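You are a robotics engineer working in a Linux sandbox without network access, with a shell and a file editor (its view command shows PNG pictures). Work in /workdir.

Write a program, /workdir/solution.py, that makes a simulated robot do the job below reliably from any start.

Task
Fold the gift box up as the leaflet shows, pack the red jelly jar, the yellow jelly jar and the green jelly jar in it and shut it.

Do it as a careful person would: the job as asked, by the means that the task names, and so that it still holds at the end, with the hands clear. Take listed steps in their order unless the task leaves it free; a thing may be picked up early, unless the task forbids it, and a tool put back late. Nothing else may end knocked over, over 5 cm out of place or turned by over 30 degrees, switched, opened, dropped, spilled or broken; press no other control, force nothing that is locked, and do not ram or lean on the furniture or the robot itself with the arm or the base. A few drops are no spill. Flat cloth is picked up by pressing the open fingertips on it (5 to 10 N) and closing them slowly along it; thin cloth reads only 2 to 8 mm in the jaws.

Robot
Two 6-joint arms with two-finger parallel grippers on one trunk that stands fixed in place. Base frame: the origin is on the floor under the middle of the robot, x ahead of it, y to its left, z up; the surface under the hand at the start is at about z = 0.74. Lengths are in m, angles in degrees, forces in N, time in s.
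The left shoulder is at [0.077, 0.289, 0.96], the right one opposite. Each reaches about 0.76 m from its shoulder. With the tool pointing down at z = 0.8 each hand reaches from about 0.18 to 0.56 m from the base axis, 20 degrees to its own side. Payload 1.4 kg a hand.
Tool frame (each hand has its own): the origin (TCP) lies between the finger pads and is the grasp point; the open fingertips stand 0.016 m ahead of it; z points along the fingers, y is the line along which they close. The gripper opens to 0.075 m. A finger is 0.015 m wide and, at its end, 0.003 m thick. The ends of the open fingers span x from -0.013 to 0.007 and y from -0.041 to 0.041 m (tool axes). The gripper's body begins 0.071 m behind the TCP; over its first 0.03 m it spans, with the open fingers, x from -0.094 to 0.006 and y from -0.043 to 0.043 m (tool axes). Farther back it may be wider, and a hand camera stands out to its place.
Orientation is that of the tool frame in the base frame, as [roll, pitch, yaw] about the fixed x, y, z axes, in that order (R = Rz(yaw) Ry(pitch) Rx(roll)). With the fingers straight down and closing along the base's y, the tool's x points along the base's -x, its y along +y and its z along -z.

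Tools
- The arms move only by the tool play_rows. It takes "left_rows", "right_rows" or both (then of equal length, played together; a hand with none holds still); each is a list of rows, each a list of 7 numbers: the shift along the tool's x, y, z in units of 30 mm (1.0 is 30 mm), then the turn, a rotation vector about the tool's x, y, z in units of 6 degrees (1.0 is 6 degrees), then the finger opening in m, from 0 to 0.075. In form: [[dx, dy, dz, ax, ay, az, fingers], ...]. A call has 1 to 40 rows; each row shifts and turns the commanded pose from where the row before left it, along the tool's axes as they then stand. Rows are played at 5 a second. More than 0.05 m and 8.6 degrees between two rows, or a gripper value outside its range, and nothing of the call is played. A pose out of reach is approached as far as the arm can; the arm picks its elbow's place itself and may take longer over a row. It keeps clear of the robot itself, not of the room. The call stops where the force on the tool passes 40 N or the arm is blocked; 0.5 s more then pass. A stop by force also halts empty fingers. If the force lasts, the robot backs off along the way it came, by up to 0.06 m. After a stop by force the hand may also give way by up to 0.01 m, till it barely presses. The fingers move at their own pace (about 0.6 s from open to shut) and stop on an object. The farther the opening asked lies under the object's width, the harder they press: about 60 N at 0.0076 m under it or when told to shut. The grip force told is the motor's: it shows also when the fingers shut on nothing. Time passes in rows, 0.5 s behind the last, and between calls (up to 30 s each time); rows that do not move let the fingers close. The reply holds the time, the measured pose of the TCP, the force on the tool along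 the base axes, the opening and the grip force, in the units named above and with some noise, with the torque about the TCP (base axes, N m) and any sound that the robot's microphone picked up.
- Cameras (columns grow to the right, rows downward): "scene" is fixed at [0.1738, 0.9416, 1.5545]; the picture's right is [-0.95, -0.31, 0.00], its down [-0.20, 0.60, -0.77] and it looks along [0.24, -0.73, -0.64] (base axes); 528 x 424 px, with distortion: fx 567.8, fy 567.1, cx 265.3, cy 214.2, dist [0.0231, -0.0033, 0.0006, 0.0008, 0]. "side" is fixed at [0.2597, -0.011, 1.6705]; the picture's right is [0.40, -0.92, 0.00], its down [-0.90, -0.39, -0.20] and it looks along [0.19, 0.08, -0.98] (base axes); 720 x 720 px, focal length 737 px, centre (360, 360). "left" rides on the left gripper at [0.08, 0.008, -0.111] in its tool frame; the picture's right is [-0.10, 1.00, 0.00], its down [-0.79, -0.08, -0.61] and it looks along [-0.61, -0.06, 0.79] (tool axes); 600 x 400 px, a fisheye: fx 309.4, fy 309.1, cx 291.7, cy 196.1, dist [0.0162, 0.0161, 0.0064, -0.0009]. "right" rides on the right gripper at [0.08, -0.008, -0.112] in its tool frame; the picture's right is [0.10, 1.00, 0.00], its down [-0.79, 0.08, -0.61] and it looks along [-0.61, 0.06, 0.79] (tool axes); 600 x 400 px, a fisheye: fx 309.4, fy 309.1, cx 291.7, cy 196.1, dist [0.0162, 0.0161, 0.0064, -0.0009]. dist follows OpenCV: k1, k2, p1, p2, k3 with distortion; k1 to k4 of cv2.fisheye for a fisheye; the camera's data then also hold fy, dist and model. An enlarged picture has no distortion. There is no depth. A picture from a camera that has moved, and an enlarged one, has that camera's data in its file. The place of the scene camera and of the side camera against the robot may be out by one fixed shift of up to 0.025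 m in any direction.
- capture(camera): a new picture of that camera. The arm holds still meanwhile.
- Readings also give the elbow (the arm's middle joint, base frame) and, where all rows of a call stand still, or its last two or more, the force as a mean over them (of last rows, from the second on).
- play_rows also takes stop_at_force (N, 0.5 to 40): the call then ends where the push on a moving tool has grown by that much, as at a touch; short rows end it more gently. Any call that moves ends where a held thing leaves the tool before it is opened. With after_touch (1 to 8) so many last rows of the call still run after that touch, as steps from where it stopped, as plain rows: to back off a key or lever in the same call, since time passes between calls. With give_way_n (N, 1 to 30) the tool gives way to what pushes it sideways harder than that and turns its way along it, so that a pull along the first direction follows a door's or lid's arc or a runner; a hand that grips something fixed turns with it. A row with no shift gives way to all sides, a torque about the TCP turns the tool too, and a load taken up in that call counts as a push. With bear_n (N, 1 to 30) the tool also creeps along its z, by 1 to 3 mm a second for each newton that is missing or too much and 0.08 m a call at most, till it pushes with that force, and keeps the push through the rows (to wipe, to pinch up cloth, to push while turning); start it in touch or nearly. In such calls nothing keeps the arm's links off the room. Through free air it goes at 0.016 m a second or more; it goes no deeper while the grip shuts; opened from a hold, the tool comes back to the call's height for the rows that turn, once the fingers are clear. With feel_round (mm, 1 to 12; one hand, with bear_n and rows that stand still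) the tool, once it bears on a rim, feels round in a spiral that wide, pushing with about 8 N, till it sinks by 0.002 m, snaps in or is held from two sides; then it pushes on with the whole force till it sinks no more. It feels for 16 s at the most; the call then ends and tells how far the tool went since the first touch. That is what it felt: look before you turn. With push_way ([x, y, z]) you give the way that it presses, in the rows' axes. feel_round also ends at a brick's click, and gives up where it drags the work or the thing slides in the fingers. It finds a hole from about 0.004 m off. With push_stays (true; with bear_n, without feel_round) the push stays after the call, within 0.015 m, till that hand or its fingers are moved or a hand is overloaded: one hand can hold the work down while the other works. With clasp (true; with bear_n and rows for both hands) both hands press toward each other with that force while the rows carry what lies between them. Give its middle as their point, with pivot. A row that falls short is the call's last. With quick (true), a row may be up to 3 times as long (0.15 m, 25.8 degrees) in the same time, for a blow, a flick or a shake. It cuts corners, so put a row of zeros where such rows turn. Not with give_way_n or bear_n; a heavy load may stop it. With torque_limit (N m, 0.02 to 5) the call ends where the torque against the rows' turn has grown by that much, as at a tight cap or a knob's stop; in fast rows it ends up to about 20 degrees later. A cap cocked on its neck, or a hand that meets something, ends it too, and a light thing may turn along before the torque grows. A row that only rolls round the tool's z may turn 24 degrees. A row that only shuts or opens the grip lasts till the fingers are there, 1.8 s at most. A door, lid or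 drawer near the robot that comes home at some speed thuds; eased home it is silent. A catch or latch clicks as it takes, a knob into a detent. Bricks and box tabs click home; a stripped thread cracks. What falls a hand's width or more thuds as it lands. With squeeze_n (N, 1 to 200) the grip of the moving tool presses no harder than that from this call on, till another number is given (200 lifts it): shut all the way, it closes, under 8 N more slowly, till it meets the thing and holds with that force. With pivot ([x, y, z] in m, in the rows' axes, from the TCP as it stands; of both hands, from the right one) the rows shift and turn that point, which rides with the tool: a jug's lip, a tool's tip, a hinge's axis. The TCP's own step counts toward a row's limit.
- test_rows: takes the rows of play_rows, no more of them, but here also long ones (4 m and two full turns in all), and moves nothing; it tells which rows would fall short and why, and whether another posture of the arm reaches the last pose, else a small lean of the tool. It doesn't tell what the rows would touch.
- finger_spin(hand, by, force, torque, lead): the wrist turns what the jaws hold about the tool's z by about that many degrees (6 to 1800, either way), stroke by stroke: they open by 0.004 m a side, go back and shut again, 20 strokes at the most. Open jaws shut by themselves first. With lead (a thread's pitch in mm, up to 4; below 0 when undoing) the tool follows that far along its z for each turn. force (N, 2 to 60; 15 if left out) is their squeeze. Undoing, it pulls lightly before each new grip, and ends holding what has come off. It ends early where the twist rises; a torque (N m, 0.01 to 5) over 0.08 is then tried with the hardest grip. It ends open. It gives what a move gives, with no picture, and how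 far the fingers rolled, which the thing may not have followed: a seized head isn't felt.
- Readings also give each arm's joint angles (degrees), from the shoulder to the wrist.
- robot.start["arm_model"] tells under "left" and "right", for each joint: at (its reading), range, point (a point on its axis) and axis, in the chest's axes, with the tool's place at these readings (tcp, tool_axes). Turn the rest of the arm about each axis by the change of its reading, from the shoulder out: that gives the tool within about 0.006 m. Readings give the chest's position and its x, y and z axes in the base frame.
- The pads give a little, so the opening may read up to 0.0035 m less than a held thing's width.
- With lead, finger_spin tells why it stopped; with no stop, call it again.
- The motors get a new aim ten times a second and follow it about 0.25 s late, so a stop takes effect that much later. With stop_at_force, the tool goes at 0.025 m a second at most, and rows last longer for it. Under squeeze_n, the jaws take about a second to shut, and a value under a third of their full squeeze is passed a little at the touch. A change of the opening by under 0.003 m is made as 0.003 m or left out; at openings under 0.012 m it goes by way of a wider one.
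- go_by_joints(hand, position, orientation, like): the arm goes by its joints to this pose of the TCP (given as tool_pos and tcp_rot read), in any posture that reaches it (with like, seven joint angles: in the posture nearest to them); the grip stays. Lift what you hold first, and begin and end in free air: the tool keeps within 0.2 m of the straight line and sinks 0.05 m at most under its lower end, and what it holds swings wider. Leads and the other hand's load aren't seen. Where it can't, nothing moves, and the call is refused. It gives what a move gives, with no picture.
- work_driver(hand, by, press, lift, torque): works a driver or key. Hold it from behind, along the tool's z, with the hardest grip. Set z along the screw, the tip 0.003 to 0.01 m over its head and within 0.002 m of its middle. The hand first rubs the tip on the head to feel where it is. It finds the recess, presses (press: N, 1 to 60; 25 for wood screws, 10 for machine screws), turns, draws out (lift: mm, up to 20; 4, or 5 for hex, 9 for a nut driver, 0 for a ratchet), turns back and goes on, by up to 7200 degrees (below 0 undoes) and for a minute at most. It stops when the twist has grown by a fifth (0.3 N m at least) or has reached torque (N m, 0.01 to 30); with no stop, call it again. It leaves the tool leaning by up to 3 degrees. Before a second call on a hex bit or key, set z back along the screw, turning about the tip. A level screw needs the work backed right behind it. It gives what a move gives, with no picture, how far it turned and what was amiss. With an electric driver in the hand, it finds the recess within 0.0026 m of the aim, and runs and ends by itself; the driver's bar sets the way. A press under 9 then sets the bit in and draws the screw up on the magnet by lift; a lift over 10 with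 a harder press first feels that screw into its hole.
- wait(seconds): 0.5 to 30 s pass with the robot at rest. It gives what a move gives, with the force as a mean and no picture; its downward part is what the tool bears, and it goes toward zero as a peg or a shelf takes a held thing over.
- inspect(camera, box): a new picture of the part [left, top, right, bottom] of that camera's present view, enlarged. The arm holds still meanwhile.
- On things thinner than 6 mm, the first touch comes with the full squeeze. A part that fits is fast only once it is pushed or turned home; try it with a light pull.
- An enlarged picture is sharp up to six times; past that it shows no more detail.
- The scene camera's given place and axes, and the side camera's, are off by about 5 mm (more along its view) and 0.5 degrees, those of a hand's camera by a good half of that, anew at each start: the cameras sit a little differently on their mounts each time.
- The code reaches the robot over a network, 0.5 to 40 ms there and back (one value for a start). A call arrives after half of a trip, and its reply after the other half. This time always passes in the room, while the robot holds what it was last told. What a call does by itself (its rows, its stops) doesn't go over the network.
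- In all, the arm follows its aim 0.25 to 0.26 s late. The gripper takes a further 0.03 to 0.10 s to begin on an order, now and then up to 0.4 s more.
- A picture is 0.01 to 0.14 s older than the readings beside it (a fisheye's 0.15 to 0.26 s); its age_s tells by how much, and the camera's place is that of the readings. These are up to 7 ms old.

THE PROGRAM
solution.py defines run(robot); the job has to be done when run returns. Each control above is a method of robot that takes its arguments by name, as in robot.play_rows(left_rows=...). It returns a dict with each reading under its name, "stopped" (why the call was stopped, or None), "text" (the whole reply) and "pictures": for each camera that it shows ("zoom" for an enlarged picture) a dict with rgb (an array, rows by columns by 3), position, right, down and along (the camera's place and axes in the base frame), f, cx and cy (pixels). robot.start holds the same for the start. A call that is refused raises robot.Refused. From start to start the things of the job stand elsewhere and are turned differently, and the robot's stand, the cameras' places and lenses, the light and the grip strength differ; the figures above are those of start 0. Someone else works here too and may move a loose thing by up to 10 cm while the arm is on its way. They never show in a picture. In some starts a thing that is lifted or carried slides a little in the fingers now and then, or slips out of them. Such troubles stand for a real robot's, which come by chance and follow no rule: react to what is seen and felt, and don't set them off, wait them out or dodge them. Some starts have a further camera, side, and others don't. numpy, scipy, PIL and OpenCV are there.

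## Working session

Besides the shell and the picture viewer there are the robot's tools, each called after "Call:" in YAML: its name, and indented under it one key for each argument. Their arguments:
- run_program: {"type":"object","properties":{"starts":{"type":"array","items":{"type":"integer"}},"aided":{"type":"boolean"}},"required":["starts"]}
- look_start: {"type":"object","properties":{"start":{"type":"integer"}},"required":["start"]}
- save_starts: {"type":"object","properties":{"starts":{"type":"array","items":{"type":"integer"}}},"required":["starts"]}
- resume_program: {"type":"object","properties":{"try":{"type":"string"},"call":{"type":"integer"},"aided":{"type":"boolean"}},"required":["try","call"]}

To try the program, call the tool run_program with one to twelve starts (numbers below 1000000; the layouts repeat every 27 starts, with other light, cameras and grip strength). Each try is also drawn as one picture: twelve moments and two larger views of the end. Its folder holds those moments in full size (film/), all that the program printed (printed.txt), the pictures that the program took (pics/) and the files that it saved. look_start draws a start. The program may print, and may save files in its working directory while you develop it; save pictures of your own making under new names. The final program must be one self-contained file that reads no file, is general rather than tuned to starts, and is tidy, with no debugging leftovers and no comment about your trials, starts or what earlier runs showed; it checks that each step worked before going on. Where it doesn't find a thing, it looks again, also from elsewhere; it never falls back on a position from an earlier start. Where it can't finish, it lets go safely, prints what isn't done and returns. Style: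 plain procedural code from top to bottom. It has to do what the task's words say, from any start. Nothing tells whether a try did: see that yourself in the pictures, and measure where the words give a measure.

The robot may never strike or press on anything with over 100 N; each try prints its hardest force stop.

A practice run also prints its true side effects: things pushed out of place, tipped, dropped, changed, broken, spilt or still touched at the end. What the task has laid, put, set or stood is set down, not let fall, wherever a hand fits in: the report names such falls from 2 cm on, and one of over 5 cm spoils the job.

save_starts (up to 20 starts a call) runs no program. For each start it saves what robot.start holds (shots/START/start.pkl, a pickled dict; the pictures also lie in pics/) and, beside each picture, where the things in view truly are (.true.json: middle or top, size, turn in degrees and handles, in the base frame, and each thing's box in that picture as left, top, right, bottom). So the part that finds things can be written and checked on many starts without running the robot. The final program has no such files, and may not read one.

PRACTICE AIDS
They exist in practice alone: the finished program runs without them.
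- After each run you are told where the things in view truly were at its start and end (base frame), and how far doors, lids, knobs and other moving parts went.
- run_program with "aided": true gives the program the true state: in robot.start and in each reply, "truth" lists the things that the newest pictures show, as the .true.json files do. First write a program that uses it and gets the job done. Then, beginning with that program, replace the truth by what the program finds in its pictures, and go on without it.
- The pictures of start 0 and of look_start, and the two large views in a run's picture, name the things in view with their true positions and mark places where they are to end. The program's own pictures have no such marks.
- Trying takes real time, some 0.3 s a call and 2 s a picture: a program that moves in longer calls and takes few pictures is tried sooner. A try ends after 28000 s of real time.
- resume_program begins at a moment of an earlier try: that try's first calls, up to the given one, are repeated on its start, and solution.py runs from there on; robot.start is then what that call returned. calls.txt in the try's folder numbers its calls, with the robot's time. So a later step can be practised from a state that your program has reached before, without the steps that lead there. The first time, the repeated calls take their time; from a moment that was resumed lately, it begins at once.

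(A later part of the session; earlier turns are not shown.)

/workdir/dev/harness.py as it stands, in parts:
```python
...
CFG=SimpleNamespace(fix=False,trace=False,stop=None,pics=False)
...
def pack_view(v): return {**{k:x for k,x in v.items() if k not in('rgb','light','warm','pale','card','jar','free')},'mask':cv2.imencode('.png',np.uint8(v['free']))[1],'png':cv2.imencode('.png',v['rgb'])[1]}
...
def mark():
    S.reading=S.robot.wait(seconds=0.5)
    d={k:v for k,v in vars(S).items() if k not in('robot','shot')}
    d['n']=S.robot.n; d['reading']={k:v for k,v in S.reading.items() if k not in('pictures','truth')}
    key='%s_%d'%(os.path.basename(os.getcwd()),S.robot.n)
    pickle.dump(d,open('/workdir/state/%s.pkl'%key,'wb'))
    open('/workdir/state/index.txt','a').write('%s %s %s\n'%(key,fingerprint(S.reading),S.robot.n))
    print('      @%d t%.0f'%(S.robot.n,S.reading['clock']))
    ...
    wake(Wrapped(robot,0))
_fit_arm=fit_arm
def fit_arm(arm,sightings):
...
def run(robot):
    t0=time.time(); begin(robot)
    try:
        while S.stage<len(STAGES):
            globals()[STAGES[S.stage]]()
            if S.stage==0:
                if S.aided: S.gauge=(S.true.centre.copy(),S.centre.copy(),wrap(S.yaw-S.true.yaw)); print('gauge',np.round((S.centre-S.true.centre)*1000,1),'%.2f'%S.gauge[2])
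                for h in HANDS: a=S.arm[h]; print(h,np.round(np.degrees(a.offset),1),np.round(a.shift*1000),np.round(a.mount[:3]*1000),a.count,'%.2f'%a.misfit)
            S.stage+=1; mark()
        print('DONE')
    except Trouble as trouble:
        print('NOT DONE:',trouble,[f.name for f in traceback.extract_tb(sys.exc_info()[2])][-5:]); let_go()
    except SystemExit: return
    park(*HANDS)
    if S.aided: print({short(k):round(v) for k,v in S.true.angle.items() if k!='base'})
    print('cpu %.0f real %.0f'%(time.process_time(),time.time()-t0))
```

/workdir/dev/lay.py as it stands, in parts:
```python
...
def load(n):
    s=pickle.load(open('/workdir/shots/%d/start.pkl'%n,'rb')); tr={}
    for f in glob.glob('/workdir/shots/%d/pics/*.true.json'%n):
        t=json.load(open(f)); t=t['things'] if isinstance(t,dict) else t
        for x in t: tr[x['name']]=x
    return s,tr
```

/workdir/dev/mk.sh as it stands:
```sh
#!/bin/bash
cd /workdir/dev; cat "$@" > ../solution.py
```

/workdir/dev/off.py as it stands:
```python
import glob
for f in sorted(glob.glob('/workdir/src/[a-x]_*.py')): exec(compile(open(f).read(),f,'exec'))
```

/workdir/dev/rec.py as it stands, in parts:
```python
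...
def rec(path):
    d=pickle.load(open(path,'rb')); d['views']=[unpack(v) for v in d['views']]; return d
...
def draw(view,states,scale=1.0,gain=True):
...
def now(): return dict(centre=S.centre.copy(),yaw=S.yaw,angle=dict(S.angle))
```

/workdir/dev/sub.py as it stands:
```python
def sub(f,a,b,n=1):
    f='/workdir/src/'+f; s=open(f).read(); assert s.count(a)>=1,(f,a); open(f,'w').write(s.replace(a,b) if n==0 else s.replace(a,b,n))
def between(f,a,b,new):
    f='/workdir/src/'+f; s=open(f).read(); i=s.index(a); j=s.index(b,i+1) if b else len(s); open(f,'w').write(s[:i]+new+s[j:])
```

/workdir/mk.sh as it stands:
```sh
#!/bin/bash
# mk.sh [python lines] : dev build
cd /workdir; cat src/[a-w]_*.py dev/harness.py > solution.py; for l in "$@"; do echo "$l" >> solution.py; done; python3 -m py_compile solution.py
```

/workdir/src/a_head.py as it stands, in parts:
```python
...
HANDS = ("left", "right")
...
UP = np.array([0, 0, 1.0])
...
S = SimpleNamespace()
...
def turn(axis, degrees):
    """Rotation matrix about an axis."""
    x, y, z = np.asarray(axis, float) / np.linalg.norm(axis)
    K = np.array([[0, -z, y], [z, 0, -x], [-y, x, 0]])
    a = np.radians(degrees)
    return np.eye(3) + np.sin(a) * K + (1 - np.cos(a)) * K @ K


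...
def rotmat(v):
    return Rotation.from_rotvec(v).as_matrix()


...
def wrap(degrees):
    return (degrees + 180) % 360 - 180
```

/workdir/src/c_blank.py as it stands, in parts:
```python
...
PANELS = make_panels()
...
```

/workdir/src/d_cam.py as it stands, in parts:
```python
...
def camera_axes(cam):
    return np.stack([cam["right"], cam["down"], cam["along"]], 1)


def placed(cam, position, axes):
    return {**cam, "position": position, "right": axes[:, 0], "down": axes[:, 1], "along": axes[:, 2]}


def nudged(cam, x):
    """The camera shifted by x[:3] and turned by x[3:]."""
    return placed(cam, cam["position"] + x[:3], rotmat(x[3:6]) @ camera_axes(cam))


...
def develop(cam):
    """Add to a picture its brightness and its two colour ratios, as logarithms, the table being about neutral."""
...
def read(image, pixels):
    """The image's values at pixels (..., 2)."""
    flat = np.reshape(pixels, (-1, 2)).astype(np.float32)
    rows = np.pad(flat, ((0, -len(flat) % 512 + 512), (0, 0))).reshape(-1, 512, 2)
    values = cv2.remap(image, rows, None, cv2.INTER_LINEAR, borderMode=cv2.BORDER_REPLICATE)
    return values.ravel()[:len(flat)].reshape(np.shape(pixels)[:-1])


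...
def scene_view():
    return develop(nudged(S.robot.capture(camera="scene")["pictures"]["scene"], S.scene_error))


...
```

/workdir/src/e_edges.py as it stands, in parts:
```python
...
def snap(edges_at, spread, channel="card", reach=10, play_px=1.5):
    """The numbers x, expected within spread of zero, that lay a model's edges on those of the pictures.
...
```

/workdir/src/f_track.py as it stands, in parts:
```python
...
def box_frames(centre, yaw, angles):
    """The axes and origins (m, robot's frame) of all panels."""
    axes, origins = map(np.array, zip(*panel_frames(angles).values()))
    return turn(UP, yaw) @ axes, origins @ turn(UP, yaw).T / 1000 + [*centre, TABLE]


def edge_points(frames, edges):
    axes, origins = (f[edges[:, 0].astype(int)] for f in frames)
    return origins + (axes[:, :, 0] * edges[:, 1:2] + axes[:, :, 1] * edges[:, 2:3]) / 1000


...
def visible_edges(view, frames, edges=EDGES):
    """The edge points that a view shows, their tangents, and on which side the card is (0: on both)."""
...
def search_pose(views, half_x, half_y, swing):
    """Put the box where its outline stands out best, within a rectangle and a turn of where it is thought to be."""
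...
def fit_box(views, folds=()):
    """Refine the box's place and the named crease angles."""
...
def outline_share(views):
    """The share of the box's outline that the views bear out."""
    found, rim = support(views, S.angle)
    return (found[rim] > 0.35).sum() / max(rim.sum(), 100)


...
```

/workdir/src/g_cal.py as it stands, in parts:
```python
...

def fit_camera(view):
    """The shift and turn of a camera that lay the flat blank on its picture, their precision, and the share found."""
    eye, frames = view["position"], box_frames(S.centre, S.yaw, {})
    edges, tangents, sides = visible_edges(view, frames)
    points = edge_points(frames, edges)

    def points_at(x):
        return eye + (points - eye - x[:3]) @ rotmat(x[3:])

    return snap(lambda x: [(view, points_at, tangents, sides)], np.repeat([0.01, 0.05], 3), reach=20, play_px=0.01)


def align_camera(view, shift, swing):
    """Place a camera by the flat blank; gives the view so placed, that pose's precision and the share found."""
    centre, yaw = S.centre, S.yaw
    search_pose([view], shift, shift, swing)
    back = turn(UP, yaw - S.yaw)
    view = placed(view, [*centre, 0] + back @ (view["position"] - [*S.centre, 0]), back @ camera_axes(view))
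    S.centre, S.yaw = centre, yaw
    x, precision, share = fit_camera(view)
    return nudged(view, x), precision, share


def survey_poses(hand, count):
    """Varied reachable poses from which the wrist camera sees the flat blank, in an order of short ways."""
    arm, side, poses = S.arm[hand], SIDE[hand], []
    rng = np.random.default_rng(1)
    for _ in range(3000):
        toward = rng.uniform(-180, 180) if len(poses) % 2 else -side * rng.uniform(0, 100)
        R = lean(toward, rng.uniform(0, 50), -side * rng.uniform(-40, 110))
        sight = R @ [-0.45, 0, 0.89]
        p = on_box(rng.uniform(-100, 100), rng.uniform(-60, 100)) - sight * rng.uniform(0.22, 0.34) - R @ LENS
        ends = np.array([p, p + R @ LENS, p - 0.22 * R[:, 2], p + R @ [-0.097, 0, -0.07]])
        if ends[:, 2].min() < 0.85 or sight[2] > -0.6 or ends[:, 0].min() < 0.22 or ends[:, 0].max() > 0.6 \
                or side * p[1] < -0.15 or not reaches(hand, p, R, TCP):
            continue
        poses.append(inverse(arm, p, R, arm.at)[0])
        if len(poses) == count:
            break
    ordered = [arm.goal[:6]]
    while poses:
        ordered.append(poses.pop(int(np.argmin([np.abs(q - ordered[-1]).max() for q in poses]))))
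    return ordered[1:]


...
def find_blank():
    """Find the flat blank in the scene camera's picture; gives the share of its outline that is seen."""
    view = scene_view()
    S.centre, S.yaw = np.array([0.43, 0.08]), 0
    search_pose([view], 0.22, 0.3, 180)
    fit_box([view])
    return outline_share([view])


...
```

Call:
run_program:
  starts: [0,3,12,13]
  aided: true

```text
start 0: the program ran to its end; ended at 133 s after 94 calls; force stops 0; side effects: none; picture: runs/070_start0/film.png
truly, at the start (base frame, m): gift box middle [0.392, 0.05, 0.741], turned 23.0 degrees; red jelly jar middle [0.422, -0.114, 0.761], turned 20.0 degrees; gift box inside top [0.391, 0.054, 0.742], turned 23.0 degrees; yellow jelly jar middle [0.355, -0.191, 0.761], turned -20.0 degrees; green jelly jar middle [0.452, -0.191, 0.761], turned -27.0 degrees; gift box back wall middle [0.36, 0.124, 0.741], turned to 0.0 degrees (shut 90.0, open 0.0); gift box left back ear middle [0.26, 0.078, 0.741], turned to -0.0 degrees (shut 90.0, open 0.0); gift box left lid wing middle [0.233, 0.156, 0.741], turned to -0.0 degrees (shut 90.0, open 0.0); gift box lid middle [0.329, 0.196, 0.741], turned to -0.0 degrees (shut 90.0, open 0.0); gift box left outer wall middle [0.282, 0.003, 0.741], turned to 0.0 degrees (shut 90.0, open 0.0); gift box left wall top middle [0.253, -0.01, 0.741], turned to -0.0 degrees (shut 90.0, open 0.0); gift box left inner wall middle [0.225, -0.022, 0.741], turned to -0.0 degrees (shut 90.0, open 0.0); gift box left front ear middle [0.322, -0.066, 0.741], turned to -0.0 degrees (shut 90.0, open 0.0); gift box front wall middle [0.424, -0.023, 0.741], turned to -0.0 degrees (shut 90.0, open 0.0); gift box right back ear middle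 [0.463, 0.166, 0.741], turned to -0.0 degrees (shut 90.0, open 0.0); gift box tuck flap middle [0.299, 0.265, 0.741], turned to 0.0 degrees (shut 90.0, open 0.0)
truly, at the end (base frame, m): gift box middle [0.392, 0.05, 0.741], turned 23.0 degrees; red jelly jar middle [0.422, -0.114, 0.761], turned 20.0 degrees; gift box inside top [0.391, 0.054, 0.742], turned 23.0 degrees; yellow jelly jar middle [0.355, -0.191, 0.761], turned -20.0 degrees; green jelly jar middle [0.452, -0.191, 0.761], turned -27.0 degrees; gift box tuck flap middle [0.299, 0.265, 0.741], turned to 0.0 degrees (shut 90.0, open 0.0); gift box lid middle [0.329, 0.196, 0.741], turned to -0.0 degrees (shut 90.0, open 0.0); gift box right lid wing middle [0.424, 0.238, 0.741], turned to -0.0 degrees (shut 90.0, open 0.0); gift box left lid wing middle [0.233, 0.156, 0.741], turned to -0.0 degrees (shut 90.0, open 0.0); gift box back wall middle [0.36, 0.124, 0.741], turned to 0.0 degrees (shut 90.0, open 0.0); gift box right back ear middle [0.463, 0.166, 0.741], turned to -0.0 degrees (shut 90.0, open 0.0); gift box left back ear middle [0.26, 0.078, 0.741], turned to -0.0 degrees (shut 90.0, open 0.0); gift box left front ear middle [0.322, -0.066, 0.741], turned to -0.0 degrees (shut 90.0, open 0.0); cross bar middle [0.358, 0.739, 0.748], turned 0.0 degrees; gift box left inner wall middle [0.225, -0.022, 0.741], turned to -0.0 degrees (shut 90.0, open 0.0)
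truly, parts that move: gift box back wall turns from 90 (shut) to 0 (open) degrees: 0 at the start, 0 to 0 on the way, 0 at the end; gift box left back ear turns from 90 (shut) to 0 (open) degrees: -0 at the start, -0 to -0 on the way, -0 at the end; gift box left lid wing turns from 90 (shut) to 0 (open) degrees: -0 at the start, -0 to -0 on the way, -0 at the end; gift box lid turns from 90 (shut) to 0 (open) degrees: -0 at the start, -0 to -0 on the way, -0 at the end; gift box left outer wall turns from 90 (shut) to 0 (open) degrees: 0 at the start, 0 to 0 on the way, 0 at the end; gift box left wall top turns from 90 (shut) to 0 (open) degrees: -0 at the start, -0 to -0 on the way, -0 at the end; gift box left inner wall turns from 90 (shut) to 0 (open) degrees: -0 at the start, -0 to -0 on the way, -0 at the end; gift box left front ear turns from 90 (shut) to 0 (open) degrees: -0 at the start, -0 to -0 on the way, -0 at the end
NOT DONE: the flat box was not found ['run', 'get_bearings']
{'fr': 0, 'bk': 0, 'lid': 0, 'tuck': 0, 'frE+': 0, 'bkE+': 0, 'wing+': 0, 'outer+': 0, 'top+': 0, 'inner+': 0, 'frE-': 0, 'bkE-': 0, 'wing-': 0, 'outer-': 0, 'top-': 0, 'inner-': 0}
cpu 12 real 93

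start 3: the program ran to its end; ended at 10 s after 10 calls; force stops 0; side effects: none; picture: runs/070_start3/film.png
truly, at the start (base frame, m): gift box middle [0.362, 0.104, 0.741], turned -14.0 degrees; red jelly jar middle [0.741, -0.065, 0.761], turned 86.0 degrees; gift box inside top [0.363, 0.108, 0.742], turned -14.0 degrees; yellow jelly jar middle [0.594, 0.031, 0.761], turned 106.0 degrees; green jelly jar middle [0.42, -0.099, 0.761], turned -164.0 degrees; gift box front wall middle [0.342, 0.027, 0.741], turned to -0.0 degrees (shut 90.0, open 0.0); gift box right front ear middle [0.449, 0.001, 0.741], turned to -0.0 degrees (shut 90.0, open 0.0); gift box left front ear middle [0.235, 0.056, 0.741], turned to -0.0 degrees (shut 90.0, open 0.0); gift box left outer wall middle [0.245, 0.134, 0.741], turned to 0.0 degrees (shut 90.0, open 0.0); gift box left back ear middle [0.274, 0.208, 0.741], turned to -0.0 degrees (shut 90.0, open 0.0); gift box left wall top middle [0.215, 0.142, 0.741], turned to -0.0 degrees (shut 90.0, open 0.0); gift box back wall middle [0.381, 0.182, 0.741], turned to 0.0 degrees (shut 90.0, open 0.0); gift box left inner wall middle [0.185, 0.149, 0.741], turned to -0.0 degrees (shut 90.0, open 0.0); gift box left lid wing middle [0.3, 0.285, 0.741], turned to -0.0 degrees (shut 90.0, open 0.0); gift box lid middle [0.401, 0.258, 0.741], turned to -0.0 degrees (shut 90.0, open 0.0); gift box right outer wall middle [0.478, 0.075, 0.741], turned to 0.0 degrees (shut 90.0, open 0.0)
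truly, at the end (base frame, m): gift box middle [0.362, 0.104, 0.741], turned -14.0 degrees; red jelly jar middle [0.741, -0.065, 0.761], turned 86.0 degrees; gift box inside top [0.363, 0.108, 0.742], turned -14.0 degrees; yellow jelly jar middle [0.594, 0.031, 0.761], turned 106.0 degrees; green jelly jar middle [0.42, -0.099, 0.761], turned -164.0 degrees; gift box left lid wing middle [0.3, 0.285, 0.741], turned to -0.0 degrees (shut 90.0, open 0.0); gift box tuck flap middle [0.42, 0.332, 0.741], turned to 0.0 degrees (shut 90.0, open 0.0); gift box left back ear middle [0.274, 0.208, 0.741], turned to -0.0 degrees (shut 90.0, open 0.0); gift box lid middle [0.401, 0.258, 0.741], turned to -0.0 degrees (shut 90.0, open 0.0); gift box back wall middle [0.381, 0.182, 0.741], turned to 0.0 degrees (shut 90.0, open 0.0); gift box left wall top middle [0.215, 0.142, 0.741], turned to -0.0 degrees (shut 90.0, open 0.0); gift box left inner wall middle [0.185, 0.149, 0.741], turned to -0.0 degrees (shut 90.0, open 0.0); gift box left outer wall middle [0.245, 0.134, 0.741], turned to 0.0 degrees (shut 90.0, open 0.0); gift box right lid wing middle [0.502, 0.234, 0.741], turned to -0.0 degrees (shut 90.0, open 0.0); gift box right back ear middle [0.488, 0.153, 0.741], turned to -0.0 degrees (shut 90.0, open 0.0); gift box left front ear middle [0.235, 0.056, 0.741], turned to -0.0 degrees (shut 90.0, open 0.0)
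truly, parts that move: gift box front wall turns from 90 (shut) to 0 (open) degrees: -0 at the start, -0 to -0 on the way, -0 at the end; gift box right front ear turns from 90 (shut) to 0 (open) degrees: -0 at the start, -0 to -0 on the way, -0 at the end; gift box left front ear turns from 90 (shut) to 0 (open) degrees: -0 at the start, -0 to -0 on the way, -0 at the end; gift box left outer wall turns from 90 (shut) to 0 (open) degrees: 0 at the start, 0 to 0 on the way, 0 at the end; gift box left back ear turns from 90 (shut) to 0 (open) degrees: -0 at the start, -0 to -0 on the way, -0 at the end; gift box left wall top turns from 90 (shut) to 0 (open) degrees: -0 at the start, -0 to -0 on the way, -0 at the end; gift box back wall turns from 90 (shut) to 0 (open) degrees: 0 at the start, 0 to 0 on the way, 0 at the end; gift box left inner wall turns from 90 (shut) to 0 (open) degrees: -0 at the start, -0 to -0 on the way, -0 at the end
NOT DONE: the flat box was not found ['run', 'get_bearings']
{'fr': 0, 'bk': 0, 'lid': 0, 'tuck': 0, 'frE+': 0, 'bkE+': 0, 'wing+': 0, 'outer+': 0, 'top+': 0, 'inner+': 0, 'frE-': 0, 'bkE-': 0, 'wing-': 0, 'outer-': 0, 'top-': 0, 'inner-': 0}
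cpu 3 real 8

start 12: the program ran to its end; ended at 508 s after 333 calls; force stops 2, the hardest at 40 N; side effects: none; picture: runs/070_start12/film.png
truly, at the start (base frame, m): gift box middle [0.41, -0.075, 0.741], turned -60.0 degrees; red jelly jar middle [0.407, -0.231, 0.763], turned -141.0 degrees; gift box inside top [0.414, -0.073, 0.742], turned -60.0 degrees; yellow jelly jar middle [0.61, -0.201, 0.761], turned 48.0 degrees; green jelly jar middle [0.526, -0.318, 0.761], turned -142.0 degrees; gift box left front ear middle [0.287, -0.018, 0.741], turned to -0.0 degrees (shut 90.0, open 0.0); gift box left outer wall middle [0.35, 0.029, 0.741], turned to -0.0 degrees (shut 90.0, open 0.0); gift box left wall top middle [0.335, 0.056, 0.741], turned to -0.0 degrees (shut 90.0, open 0.0); gift box left inner wall middle [0.32, 0.083, 0.741], turned to -0.0 degrees (shut 90.0, open 0.0); gift box front wall middle [0.341, -0.115, 0.741], turned to -0.0 degrees (shut 90.0, open 0.0); gift box left back ear middle [0.423, 0.06, 0.741], turned to -0.0 degrees (shut 90.0, open 0.0); gift box back wall middle [0.48, -0.035, 0.741], turned to 0.0 degrees (shut 90.0, open 0.0); gift box right front ear middle [0.398, -0.21, 0.741], turned to -0.0 degrees (shut 90.0, open 0.0); gift box left lid wing middle [0.497, 0.095, 0.741], turned to 0.0 degrees (shut 90.0, open 0.0); gift box right outer wall middle [0.47, -0.179, 0.741], turned to 0.0 degrees (shut 90.0, open 0.0); gift box lid middle [0.548, 0.004, 0.741], turned to 0.0 degrees (shut 90.0, open 0.0)
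truly, at the end (base frame, m): gift box middle [0.405, 0.04, 0.741], turned -5.0 degrees; red jelly jar middle [0.51, -0.185, 0.761], turned -154.0 degrees; gift box inside top [0.405, 0.044, 0.742], turned -5.0 degrees; yellow jelly jar middle [0.575, -0.186, 0.761], turned 51.0 degrees; green jelly jar middle [0.526, -0.318, 0.761], turned -142.0 degrees; gift box tuck flap middle [0.423, 0.274, 0.747], turned to 12.6 degrees (shut 90.0, open 0.0); gift box left lid wing middle [0.314, 0.208, 0.741], turned to 0.4 degrees (shut 90.0, open 0.0); gift box lid middle [0.417, 0.199, 0.741], turned to 0.0 degrees (shut 90.0, open 0.0); gift box left back ear middle [0.3, 0.127, 0.741], turned to 0.5 degrees (shut 90.0, open 0.0); cross bar middle [0.408, 0.639, 0.748], turned 0.0 degrees; gift box back wall middle [0.411, 0.12, 0.741], turned to -0.0 degrees (shut 90.0, open 0.0); gift box right lid wing middle [0.521, 0.191, 0.741], turned to 0.4 degrees (shut 90.0, open 0.0); gift box left wall top middle [0.254, 0.052, 0.741], turned to 0.0 degrees (shut 90.0, open 0.0); gift box left inner wall middle [0.223, 0.055, 0.742], turned to 0.0 degrees (shut 90.0, open 0.0); gift box left outer wall middle [0.285, 0.05, 0.741], turned to 0.3 degrees (shut 90.0, open 0.0); gift box left front ear middle [0.288, -0.029, 0.744], turned to 0.0 degrees (shut 90.0, open 0.0)
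truly, parts that move: gift box left front ear turns from 90 (shut) to 0 (open) degrees: -0 at the start, -0 to 0.1 on the way, 0 at the end; gift box left outer wall turns from 90 (shut) to 0 (open) degrees: -0 at the start, -0 to 0.3 on the way, 0.3 at the end; gift box left wall top turns from 90 (shut) to 0 (open) degrees: -0 at the start, -0 to -0 on the way, 0 at the end; gift box left inner wall turns from 90 (shut) to 0 (open) degrees: -0 at the start, -0 to -0 on the way, 0 at the end; gift box front wall turns from 90 (shut) to 0 (open) degrees: -0 at the start, -0.1 to 6.4 on the way, 6.4 at the end; gift box left back ear turns from 90 (shut) to 0 (open) degrees: -0 at the start, -0 to 0.5 on the way, 0.5 at the end; gift box back wall turns from 90 (shut) to 0 (open) degrees: 0 at the start, -0.1 to 0 on the way, -0 at the end; gift box right front ear turns from 90 (shut) to 0 (open) degrees: -0 at the start, -0.4 to 0.2 on the way, 0.2 at the end
| c [413. -75.] -59.9 |  | err [1.3 0.4] 0.2  sh 0.96 
      @88 t119
#9 shift_blank  | c [394.  25.] -59.7 |  | err [-0.2  0.7] -0.0  sh 0.97 
      @100 t141
#13 turn_blank  | c [377.  32.] -23.7 |  | err [-0.7  0.2] 0.1  sh 0.97 
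      @131 t188
#14 turn_blank  | c [384.  38.] -14.0 |  | err [-0.8  0.9] 0.1  sh 0.97 
      @147 t214
#15 turn_blank  | c [390.  38.] -11.5 |  | err [-0.8  0.8] 0.1  sh 0.97 
      @164 t238
#16 turn_blank  | c [396.  39.] -9.2 |  | err [-0.8  0.1] -0.1  sh 0.97 
      @181 t262
#17 turn_blank  | c [400.  39.] -7.6 |  | err [-0.7  0.9] -0.0  sh 0.97 
      @198 t286
#18 turn_blank  | c [402.  39.] -7.0 |  | err [-0.6  0.9] 0.0  sh 0.97 
      @214 t310
#19 turn_blank  | c [403.  39.] -6.4 |  | err [-0.6  0.8] 0.1  sh 0.97 
      @230 t334
#20 turn_blank  | c [405.  38.] -5.9 |  | err [-0.4  0.7] 0.0  sh 0.97 
      @246 t357
#21 turn_blank  | c [407.  39.] -5.1 |  | err [-0.1  0.2] 0.0  sh 0.98 
      @262 t380
#22 turn_blank  | c [408.  39.] -4.6 |  | err [-0.4  0.5] 0.1  sh 0.97 
      @278 t404
      @279 t404
#23 crimp tuck=13 | c [408.  44.] -4.7 |  | err [-0.5  0.7] -0.0  sh 0.96 
      @293 t433
#24 crimp fr=6 | c [408.  41.] -4.4 |  | err [-0.4  0.6] -0.0  sh 0.97 
      @306 t463
   ! 311 raise_walls:1576/crimp:1028 ['stopped in row 1 (left hand): the force on the tool passed its limit at 40 N (the readings are from after the stop); the commanded pose is now the measured one']
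Trying again, as a move was cut short (stopped in row 1 (left hand): the force on the tool passed its limit at 40 N (the readings are from after the stop); the commanded pose is now the measured one).
#25 until  | c [408.  41.] -4.4 |  | err [-0.6  0.6] 0.0  sh 0.97 
      @319 t485
   ! 324 raise_walls:1576/crimp:1028 ['stopped in row 1 (left hand): the force on the tool passed its limit at 40 N (the readings are from after the stop); the commanded pose is now the measured one']
Trying again, as a move was cut short (stopped in row 1 (left hand): the force on the tool passed its limit at 40 N (the readings are from after the stop); the commanded pose is now the measured one).
#26 until  | c [407.  40.] -4.4 |  | err [-0.5  0.9] 0.0  sh 0.97 
      @332 t507
NOT DONE: the front wall could not be lifted off the table ['run', 'raise_walls', 'until']
{'fr': 6, 'bk': 0, 'lid': 0, 'tuck': 13, 'frE+': 0, 'bkE+': 0, 'wing+': 0, 'outer+': 0, 'top+': 0, 'inner+': 0, 'frE-': 0, 'bkE-': 0, 'wing-': 0, 'outer-': 0, 'top-': 0, 'inner-': 0}
cpu 20 real 317

start 13: the program ran to its end; ended at 11 s after 10 calls; force stops 0; side effects: none; picture: runs/070_start13/film.png
truly, at the start (base frame, m): gift box middle [0.431, 0.096, 0.741], turned -43.0 degrees; red jelly jar middle [0.361, -0.238, 0.761], turned -151.0 degrees; gift box inside top [0.434, 0.099, 0.742], turned -43.0 degrees; yellow jelly jar middle [0.326, -0.147, 0.761], turned -49.0 degrees; green jelly jar middle [0.455, -0.248, 0.761], turned 158.0 degrees; gift box left front ear middle [0.297, 0.114, 0.741], turned to -0.0 degrees (shut 90.0, open 0.0); gift box front wall middle [0.377, 0.038, 0.741], turned to -0.0 degrees (shut 90.0, open 0.0); gift box left outer wall middle [0.343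, 0.178, 0.741], turned to 0.0 degrees (shut 90.0, open 0.0); gift box left wall top middle [0.32, 0.199, 0.741], turned to -0.0 degrees (shut 90.0, open 0.0); gift box left inner wall middle [0.298, 0.22, 0.741], turned to -0.0 degrees (shut 90.0, open 0.0); gift box left back ear middle [0.404, 0.229, 0.741], turned to -0.0 degrees (shut 90.0, open 0.0); gift box right front ear middle [0.458, -0.037, 0.741], turned to -0.0 degrees (shut 90.0, open 0.0); gift box back wall middle [0.486, 0.154, 0.741], turned to 0.0 degrees (shut 90.0, open 0.0); gift box right outer wall middle [0.519, 0.014, 0.741], turned to 0.0 degrees (shut 90.0, open 0.0); gift box left lid wing middle [0.464, 0.284, 0.741], turned to -0.0 degrees (shut 90.0, open 0.0); gift box right wall top middle [0.542, -0.007, 0.741], turned to -0.0 degrees (shut 90.0, open 0.0)
truly, at the end (base frame, m): gift box middle [0.431, 0.096, 0.741], turned -43.0 degrees; red jelly jar middle [0.361, -0.238, 0.761], turned -151.0 degrees; gift box inside top [0.434, 0.099, 0.742], turned -43.0 degrees; yellow jelly jar middle [0.326, -0.147, 0.761], turned -49.0 degrees; green jelly jar middle [0.455, -0.248, 0.761], turned 158.0 degrees; gift box left inner wall middle [0.298, 0.22, 0.741], turned to -0.0 degrees (shut 90.0, open 0.0); gift box left wall top middle [0.32, 0.199, 0.741], turned to -0.0 degrees (shut 90.0, open 0.0); gift box left back ear middle [0.404, 0.229, 0.741], turned to -0.0 degrees (shut 90.0, open 0.0); gift box left lid wing middle [0.464, 0.284, 0.741], turned to -0.0 degrees (shut 90.0, open 0.0); gift box left outer wall middle [0.343, 0.178, 0.741], turned to 0.0 degrees (shut 90.0, open 0.0); cross bar middle [0.408, 0.639, 0.748], turned 0.0 degrees; gift box left front ear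 middle [0.297, 0.114, 0.741], turned to -0.0 degrees (shut 90.0, open 0.0); gift box back wall middle [0.486, 0.154, 0.741], turned to 0.0 degrees (shut 90.0, open 0.0); gift box lid middle [0.539, 0.212, 0.741], turned to -0.0 degrees (shut 90.0, open 0.0); gift box tuck flap middle [0.591, 0.267, 0.741], turned to 0.0 degrees (shut 90.0, open 0.0); gift box front wall middle [0.377, 0.038, 0.741], turned to -0.0 degrees (shut 90.0, open 0.0)
truly, parts that move: gift box left front ear turns from 90 (shut) to 0 (open) degrees: -0 at the start, -0 to -0 on the way, -0 at the end; gift box front wall turns from 90 (shut) to 0 (open) degrees: -0 at the start, -0 to -0 on the way, -0 at the end; gift box left outer wall turns from 90 (shut) to 0 (open) degrees: 0 at the start, 0 to 0 on the way, 0 at the end; gift box left wall top turns from 90 (shut) to 0 (open) degrees: -0 at the start, -0 to -0 on the way, -0 at the end; gift box left inner wall turns from 90 (shut) to 0 (open) degrees: -0 at the start, -0 to -0 on the way, -0 at the end; gift box left back ear turns from 90 (shut) to 0 (open) degrees: -0 at the start, -0 to -0 on the way, -0 at the end; gift box right front ear turns from 90 (shut) to 0 (open) degrees: -0 at the start, -0 to -0 on the way, -0 at the end; gift box back wall turns from 90 (shut) to 0 (open) degrees: 0 at the start, 0 to 0 on the way, 0 at the end
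NOT DONE: the flat box was not found ['run', 'get_bearings']
{'fr': 0, 'bk': 0, 'lid': 0, 'tuck': 0, 'frE+': 0, 'bkE+': 0, 'wing+': 0, 'outer+': 0, 'top+': 0, 'inner+': 0, 'frE-': 0, 'bkE-': 0, 'wing-': 0, 'outer-': 0, 'top-': 0, 'inner-': 0}
cpu 3 real 9
```

```bash
cd /workdir; cat dev/lay.py; ls runs/070_start3/ runs/070_start3/pics runs/070_start13/pics; cat runs/070_start12/printed.txt | head -20
```

```text
exec(open('/workdir/dev/off.py').read())
import json
def load(n):
    s=pickle.load(open('/workdir/shots/%d/start.pkl'%n,'rb')); tr={}
    for f in glob.glob('/workdir/shots/%d/pics/*.true.json'%n):
        t=json.load(open(f)); t=t['things'] if isinstance(t,dict) else t
        for x in t: tr[x['name']]=x
    return s,tr
runs/070_start13/pics:
000_left.json
000_left.png
000_right.json
000_right.png
000_scene.json
000_scene.png
000_side.json
000_side.png
004_scene.json
004_scene.png
006_scene.json
006_scene.png
008_scene.json
008_scene.png

runs/070_start3/:
calls.txt
film
film.png
pics
printed.txt
solution.py

runs/070_start3/pics:
000_left.json
000_left.png
000_right.json
000_right.png
000_scene.json
000_scene.png
000_side.json
000_side.png
004_scene.json
004_scene.png
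006_scene.json
006_scene.png
008_scene.json
008_scene.png
gauge [ 3.  -0.1] 0.27
left [-1.   0.1  0.  -1.1 -1.5  1.7] [-5.  1. -1.] [-5.  1.  1.] 14 0.68
right [ 0.2  0.2 -0.1  0.   0.3 -2.6] [ 5. -1. -2.] [ 2.  3. -1.] 14 0.77
      @64 t87
#8 lay_out  | c [413. -75.] -59.9 |  | err [1.3 0.4] 0.2  sh 0.96 
      @88 t119
#9 shift_blank  | c [394.  25.] -59.7 |  | err [-0.2  0.7] -0.0  sh 0.97 
      @100 t141
#13 turn_blank  | c [377.  32.] -23.7 |  | err [-0.7  0.2] 0.1  sh 0.97 
      @131 t188
#14 turn_blank  | c [384.  38.] -14.0 |  | err [-0.8  0.9] 0.1  sh 0.97 
      @147 t214
#15 turn_blank  | c [390.  38.] -11.5 |  | err [-0.8  0.8] 0.1  sh 0.97 
      @164 t238
#16 turn_blank  | c [396.  39.] -9.2 |  | err [-0.8  0.1] -0.1  sh 0.97 
      @181 t262
#17 turn_blank  | c [400.  39.] -7.6 |  | err [-0.7  0.9] -0.0  sh 0.97 
      @198 t286
#18 turn_blank  | c [402.  39.] -7.0 |  | err [-0.6  0.9] 0.0  sh 0.97 
      @214 t310
```

```bash
cd /workdir; cat dev/off.py; cat > dev/fb.py <<'EOF'
exec(open('/workdir/dev/rec.py').read())
import sys,time
ims=[]
for n in ([int(a) for a in sys.argv[1:]] or list(range(33))+[1003,2004,5555,77777]):
    s,tr=load(n); S.angle=dict.fromkeys(PANELS,0.0); S.scene_error=np.zeros(6)
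    class Rb:
        def capture(self,camera): return s
    S.robot=Rb(); t0=time.time(); sh=find_blank(); t0=time.time()-t0
    b=tr['gift box']; e=(S.centre-b['centre'][:2])*1000; ey=wrap(S.yaw-b['yaw']); me=now()
    v=scene_view(); S.centre=np.array(b['centre'][:2]); S.yaw=b['yaw']; search_pose([v],0.04,0.04,3); fit_box([v]); sh2=outline_share([v])
    print(n,'%.2f'%sh,np.round(e),'%.1f'%ey,'true %.2f'%sh2,'%.1fs'%t0,'BAD' if np.linalg.norm(e)>45 or abs(ey)>3 else '')
    ims.append(cv2.resize(draw(v,[(me,(0,255,0))],1.3),(690,550)))
if len(ims)<=4:
    ims+=[ims[0]*0]*(4-len(ims)); cv2.imwrite('/tmp/s.jpg',np.vstack([np.hstack(ims[:2]),np.hstack(ims[2:])]))
EOF
python3 dev/fb.py
```

```text
import glob
for f in sorted(glob.glob('/workdir/src/[a-x]_*.py')): exec(compile(open(f).read(),f,'exec'))
0 0.25 [ 14. -12.] 0.9 true 0.27 0.5s 
1 0.65 [-4.  1.] 0.4 true 0.64 0.6s 
2 0.22 [12.  0.] 0.1 true 0.22 0.5s 
3 0.12 [-6.  1.] -0.4 true 0.12 0.5s 
4 0.12 [-6. -6.] -0.6 true 0.12 0.5s 
5 0.28 [16. -5.] -0.3 true 0.29 0.5s 
6 0.46 [ 8. -1.] 0.3 true 0.47 0.5s 
7 0.07 [13. -0.] 0.4 true 0.07 0.5s 
8 0.92 [ 9. -4.] -0.1 true 0.92 0.3s 
9 0.17 [ 2. 14.] -0.2 true 0.17 0.4s 
10 0.55 [5. 6.] -0.3 true 0.54 0.4s 
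11 0.22 [-1. 21.] 0.2 true 0.22 0.4s 
12 0.75 [ 4. 10.] 0.2 true 0.77 0.5s 
13 0.10 [ 4. -2.] -0.0 true 0.10 0.4s 
14 0.87 [ 7. -1.] -0.3 true 0.90 0.4s 
15 0.91 [ 10. -15.] 0.6 true 0.91 0.4s 
16 0.22 [-2. -0.] 0.3 true 0.22 0.6s 
17 0.96 [-3. 18.] 0.4 true 0.95 0.5s 
18 0.04 [-5. 10.] -0.3 true 0.04 0.5s 
19 0.42 [ 4. 22.] 0.2 true 0.41 0.5s 
20 0.88 [9. 1.] -0.0 true 0.89 0.5s 
21 0.92 [-3.  9.] -0.7 true 0.92 0.5s 
22 0.07 [-5. -1.] -0.5 true 0.07 0.5s 
23 0.18 [ 8. 17.] 0.4 true 0.18 0.5s 
24 0.79 [-6. 14.] 0.0 true 0.75 0.5s 
25 0.18 [6. 1.] -0.7 true 0.19 0.5s 
26 0.27 [ 8. -2.] -0.3 true 0.26 0.5s 
27 0.23 [6. 2.] 0.7 true 0.23 0.5s 
28 0.16 [-2. 14.] 0.2 true 0.15 0.4s 
29 0.31 [-10.  -9.] -0.5 true 0.31 0.3s 
30 0.50 [-8. -1.] 0.1 true 0.48 0.5s 
31 0.31 [11. -5.] 0.2 true 0.31 0.5s 
32 0.77 [16.  1.] 1.1 true 0.77 0.5s 
1003 0.57 [-10.  -5.] -0.0 true 0.55 0.5s 
2004 0.64 [-4.  1.] 0.1 true 0.67 0.5s 
5555 0.70 [8. 4.] 0.0 true 0.75 0.5s 
77777 0.89 [-0. 10.] 0.6 true 0.90 0.4s 
```

```bash
cd /workdir; python3 dev/fb.py 3 7 18 0
```

```text
3 0.12 [-6.  1.] -0.4 true 0.12 0.5s 
7 0.07 [13. -0.] 0.4 true 0.07 0.6s 
18 0.04 [-5. 10.] -0.3 true 0.04 0.5s 
0 0.25 [ 14. -12.] 0.9 true 0.27 0.5s 
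```

View /tmp/s.jpg

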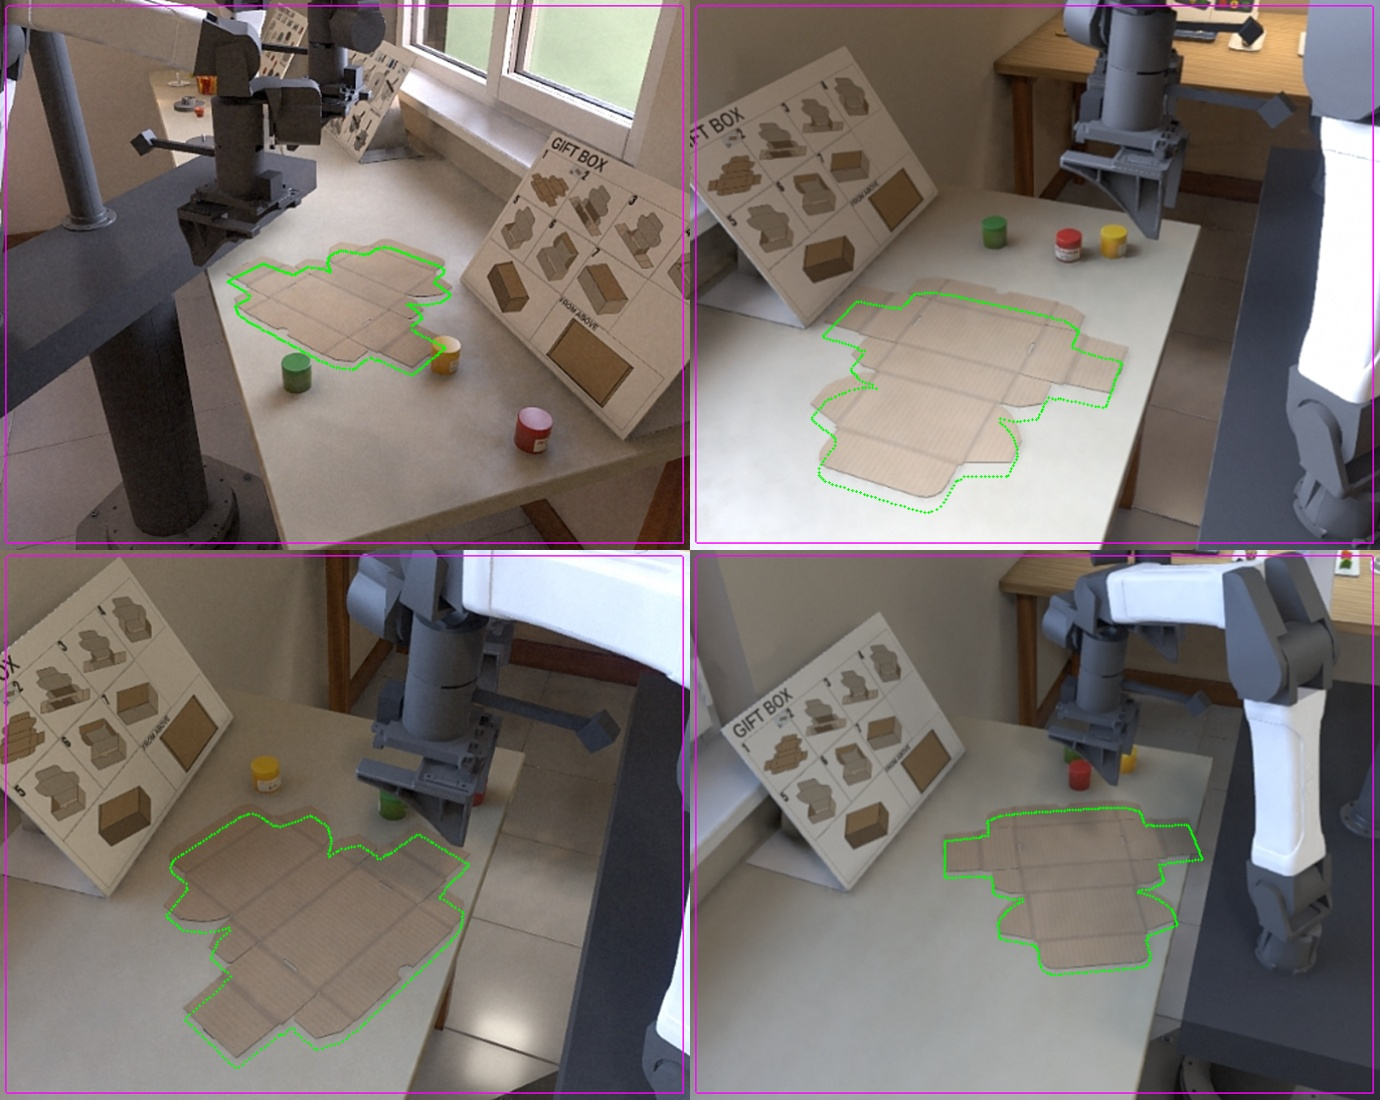

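```bash
cd /workdir; cat > /tmp/a.py <<'EOF'
exec(open('/workdir/dev/rec.py').read())
ims=[]
for n in (7,18):
    s,tr=load(n); S.angle=dict.fromkeys(PANELS,0.0); v=develop(s['pictures']['scene']); print({k:x for k,x in v.items() if k in('model','dist','f','fy','cx','cy')})
    S.centre, S.yaw = np.array([0.43, 0.08]), 0
    search_pose([v], 0.22, 0.3, 180); a=now(); fit_box([v]); b=now(); print(a['centre'],a['yaw'],b['centre'],b['yaw'],tr['gift box']['centre'],tr['gift box']['yaw'])
    ims.append(cv2.resize(draw(v,[(a,(0,0,255)),(b,(0,255,0))],1.3),(690,550)))
    ims.append(cv2.resize(cv2.cvtColor(np.uint8(np.clip(v['card']*500+100,0,255)),cv2.COLOR_GRAY2BGR),(690,550)))
cv2.imwrite('/tmp/s.jpg',np.vstack([np.hstack(ims[:2]),np.hstack(ims[2:])]))
EOF
python3 /tmp/a.py
```

```text
{'f': 506.4, 'cx': 265.3, 'cy': 214.2, 'fy': 505.8, 'dist': array([ 0.023, -0.003,  0.001,  0.001,  0.   ]), 'model': 'radial'}
[0.532 0.039] 2.0089285714285836 [0.516 0.073] 0.39864858498975764 [0.503, 0.073, 0.741] 0.0
{'f': 567.8, 'cx': 265.3, 'cy': 214.2, 'fy': 567.1, 'dist': array([ 0.023, -0.003,  0.001,  0.001,  0.   ]), 'model': 'radial'}
[0.449 0.099] -111.67528195488723 [0.441 0.113] -112.32499646748838 [0.446, 0.103, 0.741] -112.0
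```

View /tmp/s.jpg

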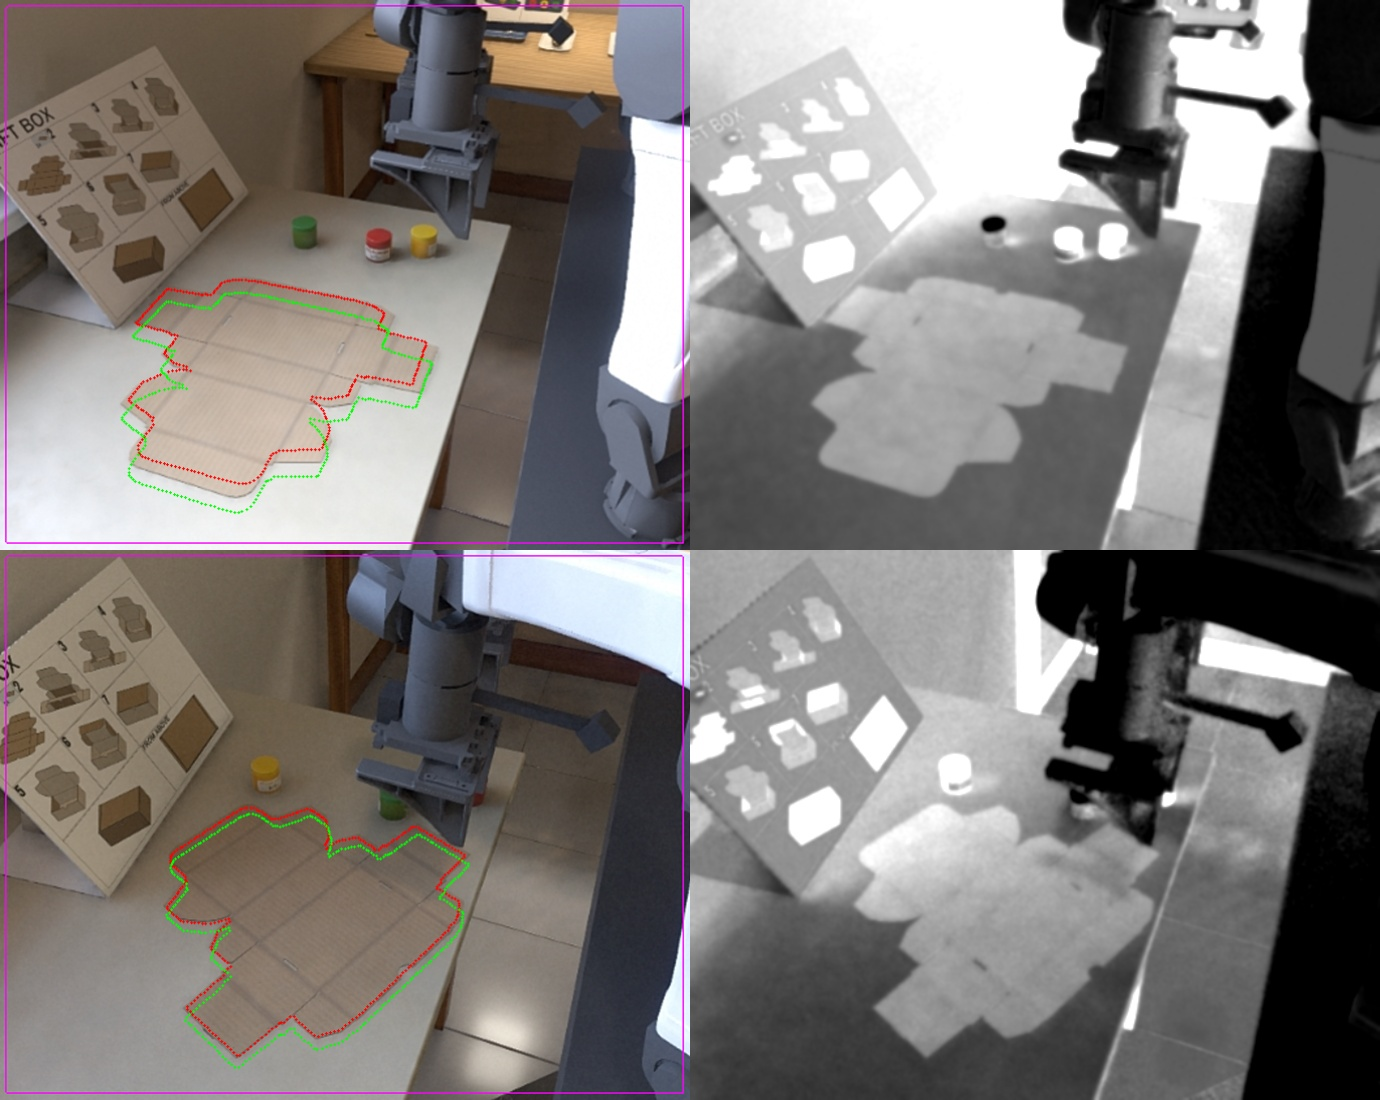

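```bash
cd /workdir; python3 - <<'EOF'
exec(open('/workdir/dev/sub.py').read())
sub('g_cal.py','''    fit_box([view])
    return outline_share([view])''','''    fit_box([view])
    return align_camera(view, 0.04, 2)[2]''')
between('g_cal.py','def fit_camera','def survey_poses','''def align_camera(view, shift, swing):
    """Place a camera by the flat blank; gives the view so placed, that pose's precision and the share of outline seen."""
    centre, yaw = S.centre, S.yaw
    search_pose([view], shift, shift, swing)
    back = turn(UP, yaw - S.yaw)
    view = placed(view, [*centre, 0] + back @ (view["position"] - [*S.centre, 0]), back @ camera_axes(view))
    S.centre, S.yaw = centre, yaw
    eye, frames = view["position"], box_frames(centre, yaw, {})
    edges, tangents, sides = visible_edges(view, frames)
    points = edge_points(frames, edges)

    def points_at(x):
        return eye + (points - eye - x[:3]) @ rotmat(x[3:])

    x, precision, _ = snap(lambda x: [(view, points_at, tangents, sides)], np.repeat([0.01, 0.05], 3),
                           reach=20, play_px=0.01)
    view = nudged(view, x)
    return view, precision, outline_share([view])


''')
s=open('/workdir/dev/harness.py').read()
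s=s.replace("_fit_arm=fit_arm","""_align=align_camera
def align_camera(view,shift,swing):
    out=_align(view,shift,swing)
    if 'q' in view:
        S.cal=getattr(S,'cal',0)+1; S.shares=getattr(S,'shares',[])+[round(out[2],2)]
        pickle.dump(dict(views=[pack_view(view)],prior=dict(centre=S.centre,yaw=S.yaw,angle=dict(S.angle)),args=(shift,swing),arm=S.arm),open('cal_%03d.pkl'%S.cal,'wb'))
    return out
_calibrate=calibrate
def calibrate(hand):
    S.shares=[]; ok=_calibrate(hand); a=S.arm[hand]
    print(hand,ok,np.round(np.degrees(a.offset),1),np.round(a.shift*1000),np.round(a.mount[:3]*1000),getattr(a,'count',0),'%.2f'%getattr(a,'misfit',0),np.sort(S.shares)[:4]); return ok
_fit_arm=fit_arm""")
s=s.replace("                for h in HANDS: a=S.arm[h]; print(h,np.round(np.degrees(a.offset),1),np.round(a.shift*1000),np.round(a.mount[:3]*1000),a.count,'%.2f'%a.misfit)\n","")
s=s.replace("S.stage+=1; mark()","S.stage+=1; mark()\n            if CFG.stop and CFG.stop(): return")
open('/workdir/dev/harness.py','w').write(s)
EOF
sed -i 's/search_pose(\[v\],0.04,0.04,3); fit_box(\[v\]); sh2=outline_share(\[v\])/sh2=0/' dev/fb.py; python3 dev/fb.py | awk '{printf "%s:%s %s  ", $1,$2,($NF=="BAD"?"BAD":"")}'; ./mk.sh "CFG.stop=lambda: True"
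```

```text
0:0.94   1:0.98   2:0.97   3:0.95   4:0.99   5:0.96   6:0.95   7:0.98   8:0.96   9:0.98   10:0.98   11:0.95   12:0.94   13:0.98   14:0.95   15:0.97   16:0.99   17:0.97   18:0.98   19:0.97   20:0.89   21:0.94   22:0.93   23:0.97   24:0.98   25:0.99   26:0.96   27:0.99   28:0.96   29:0.94   30:0.95   31:0.89   32:0.98   1003:0.97   2004:0.91   5555:0.99   77777:0.97   
```

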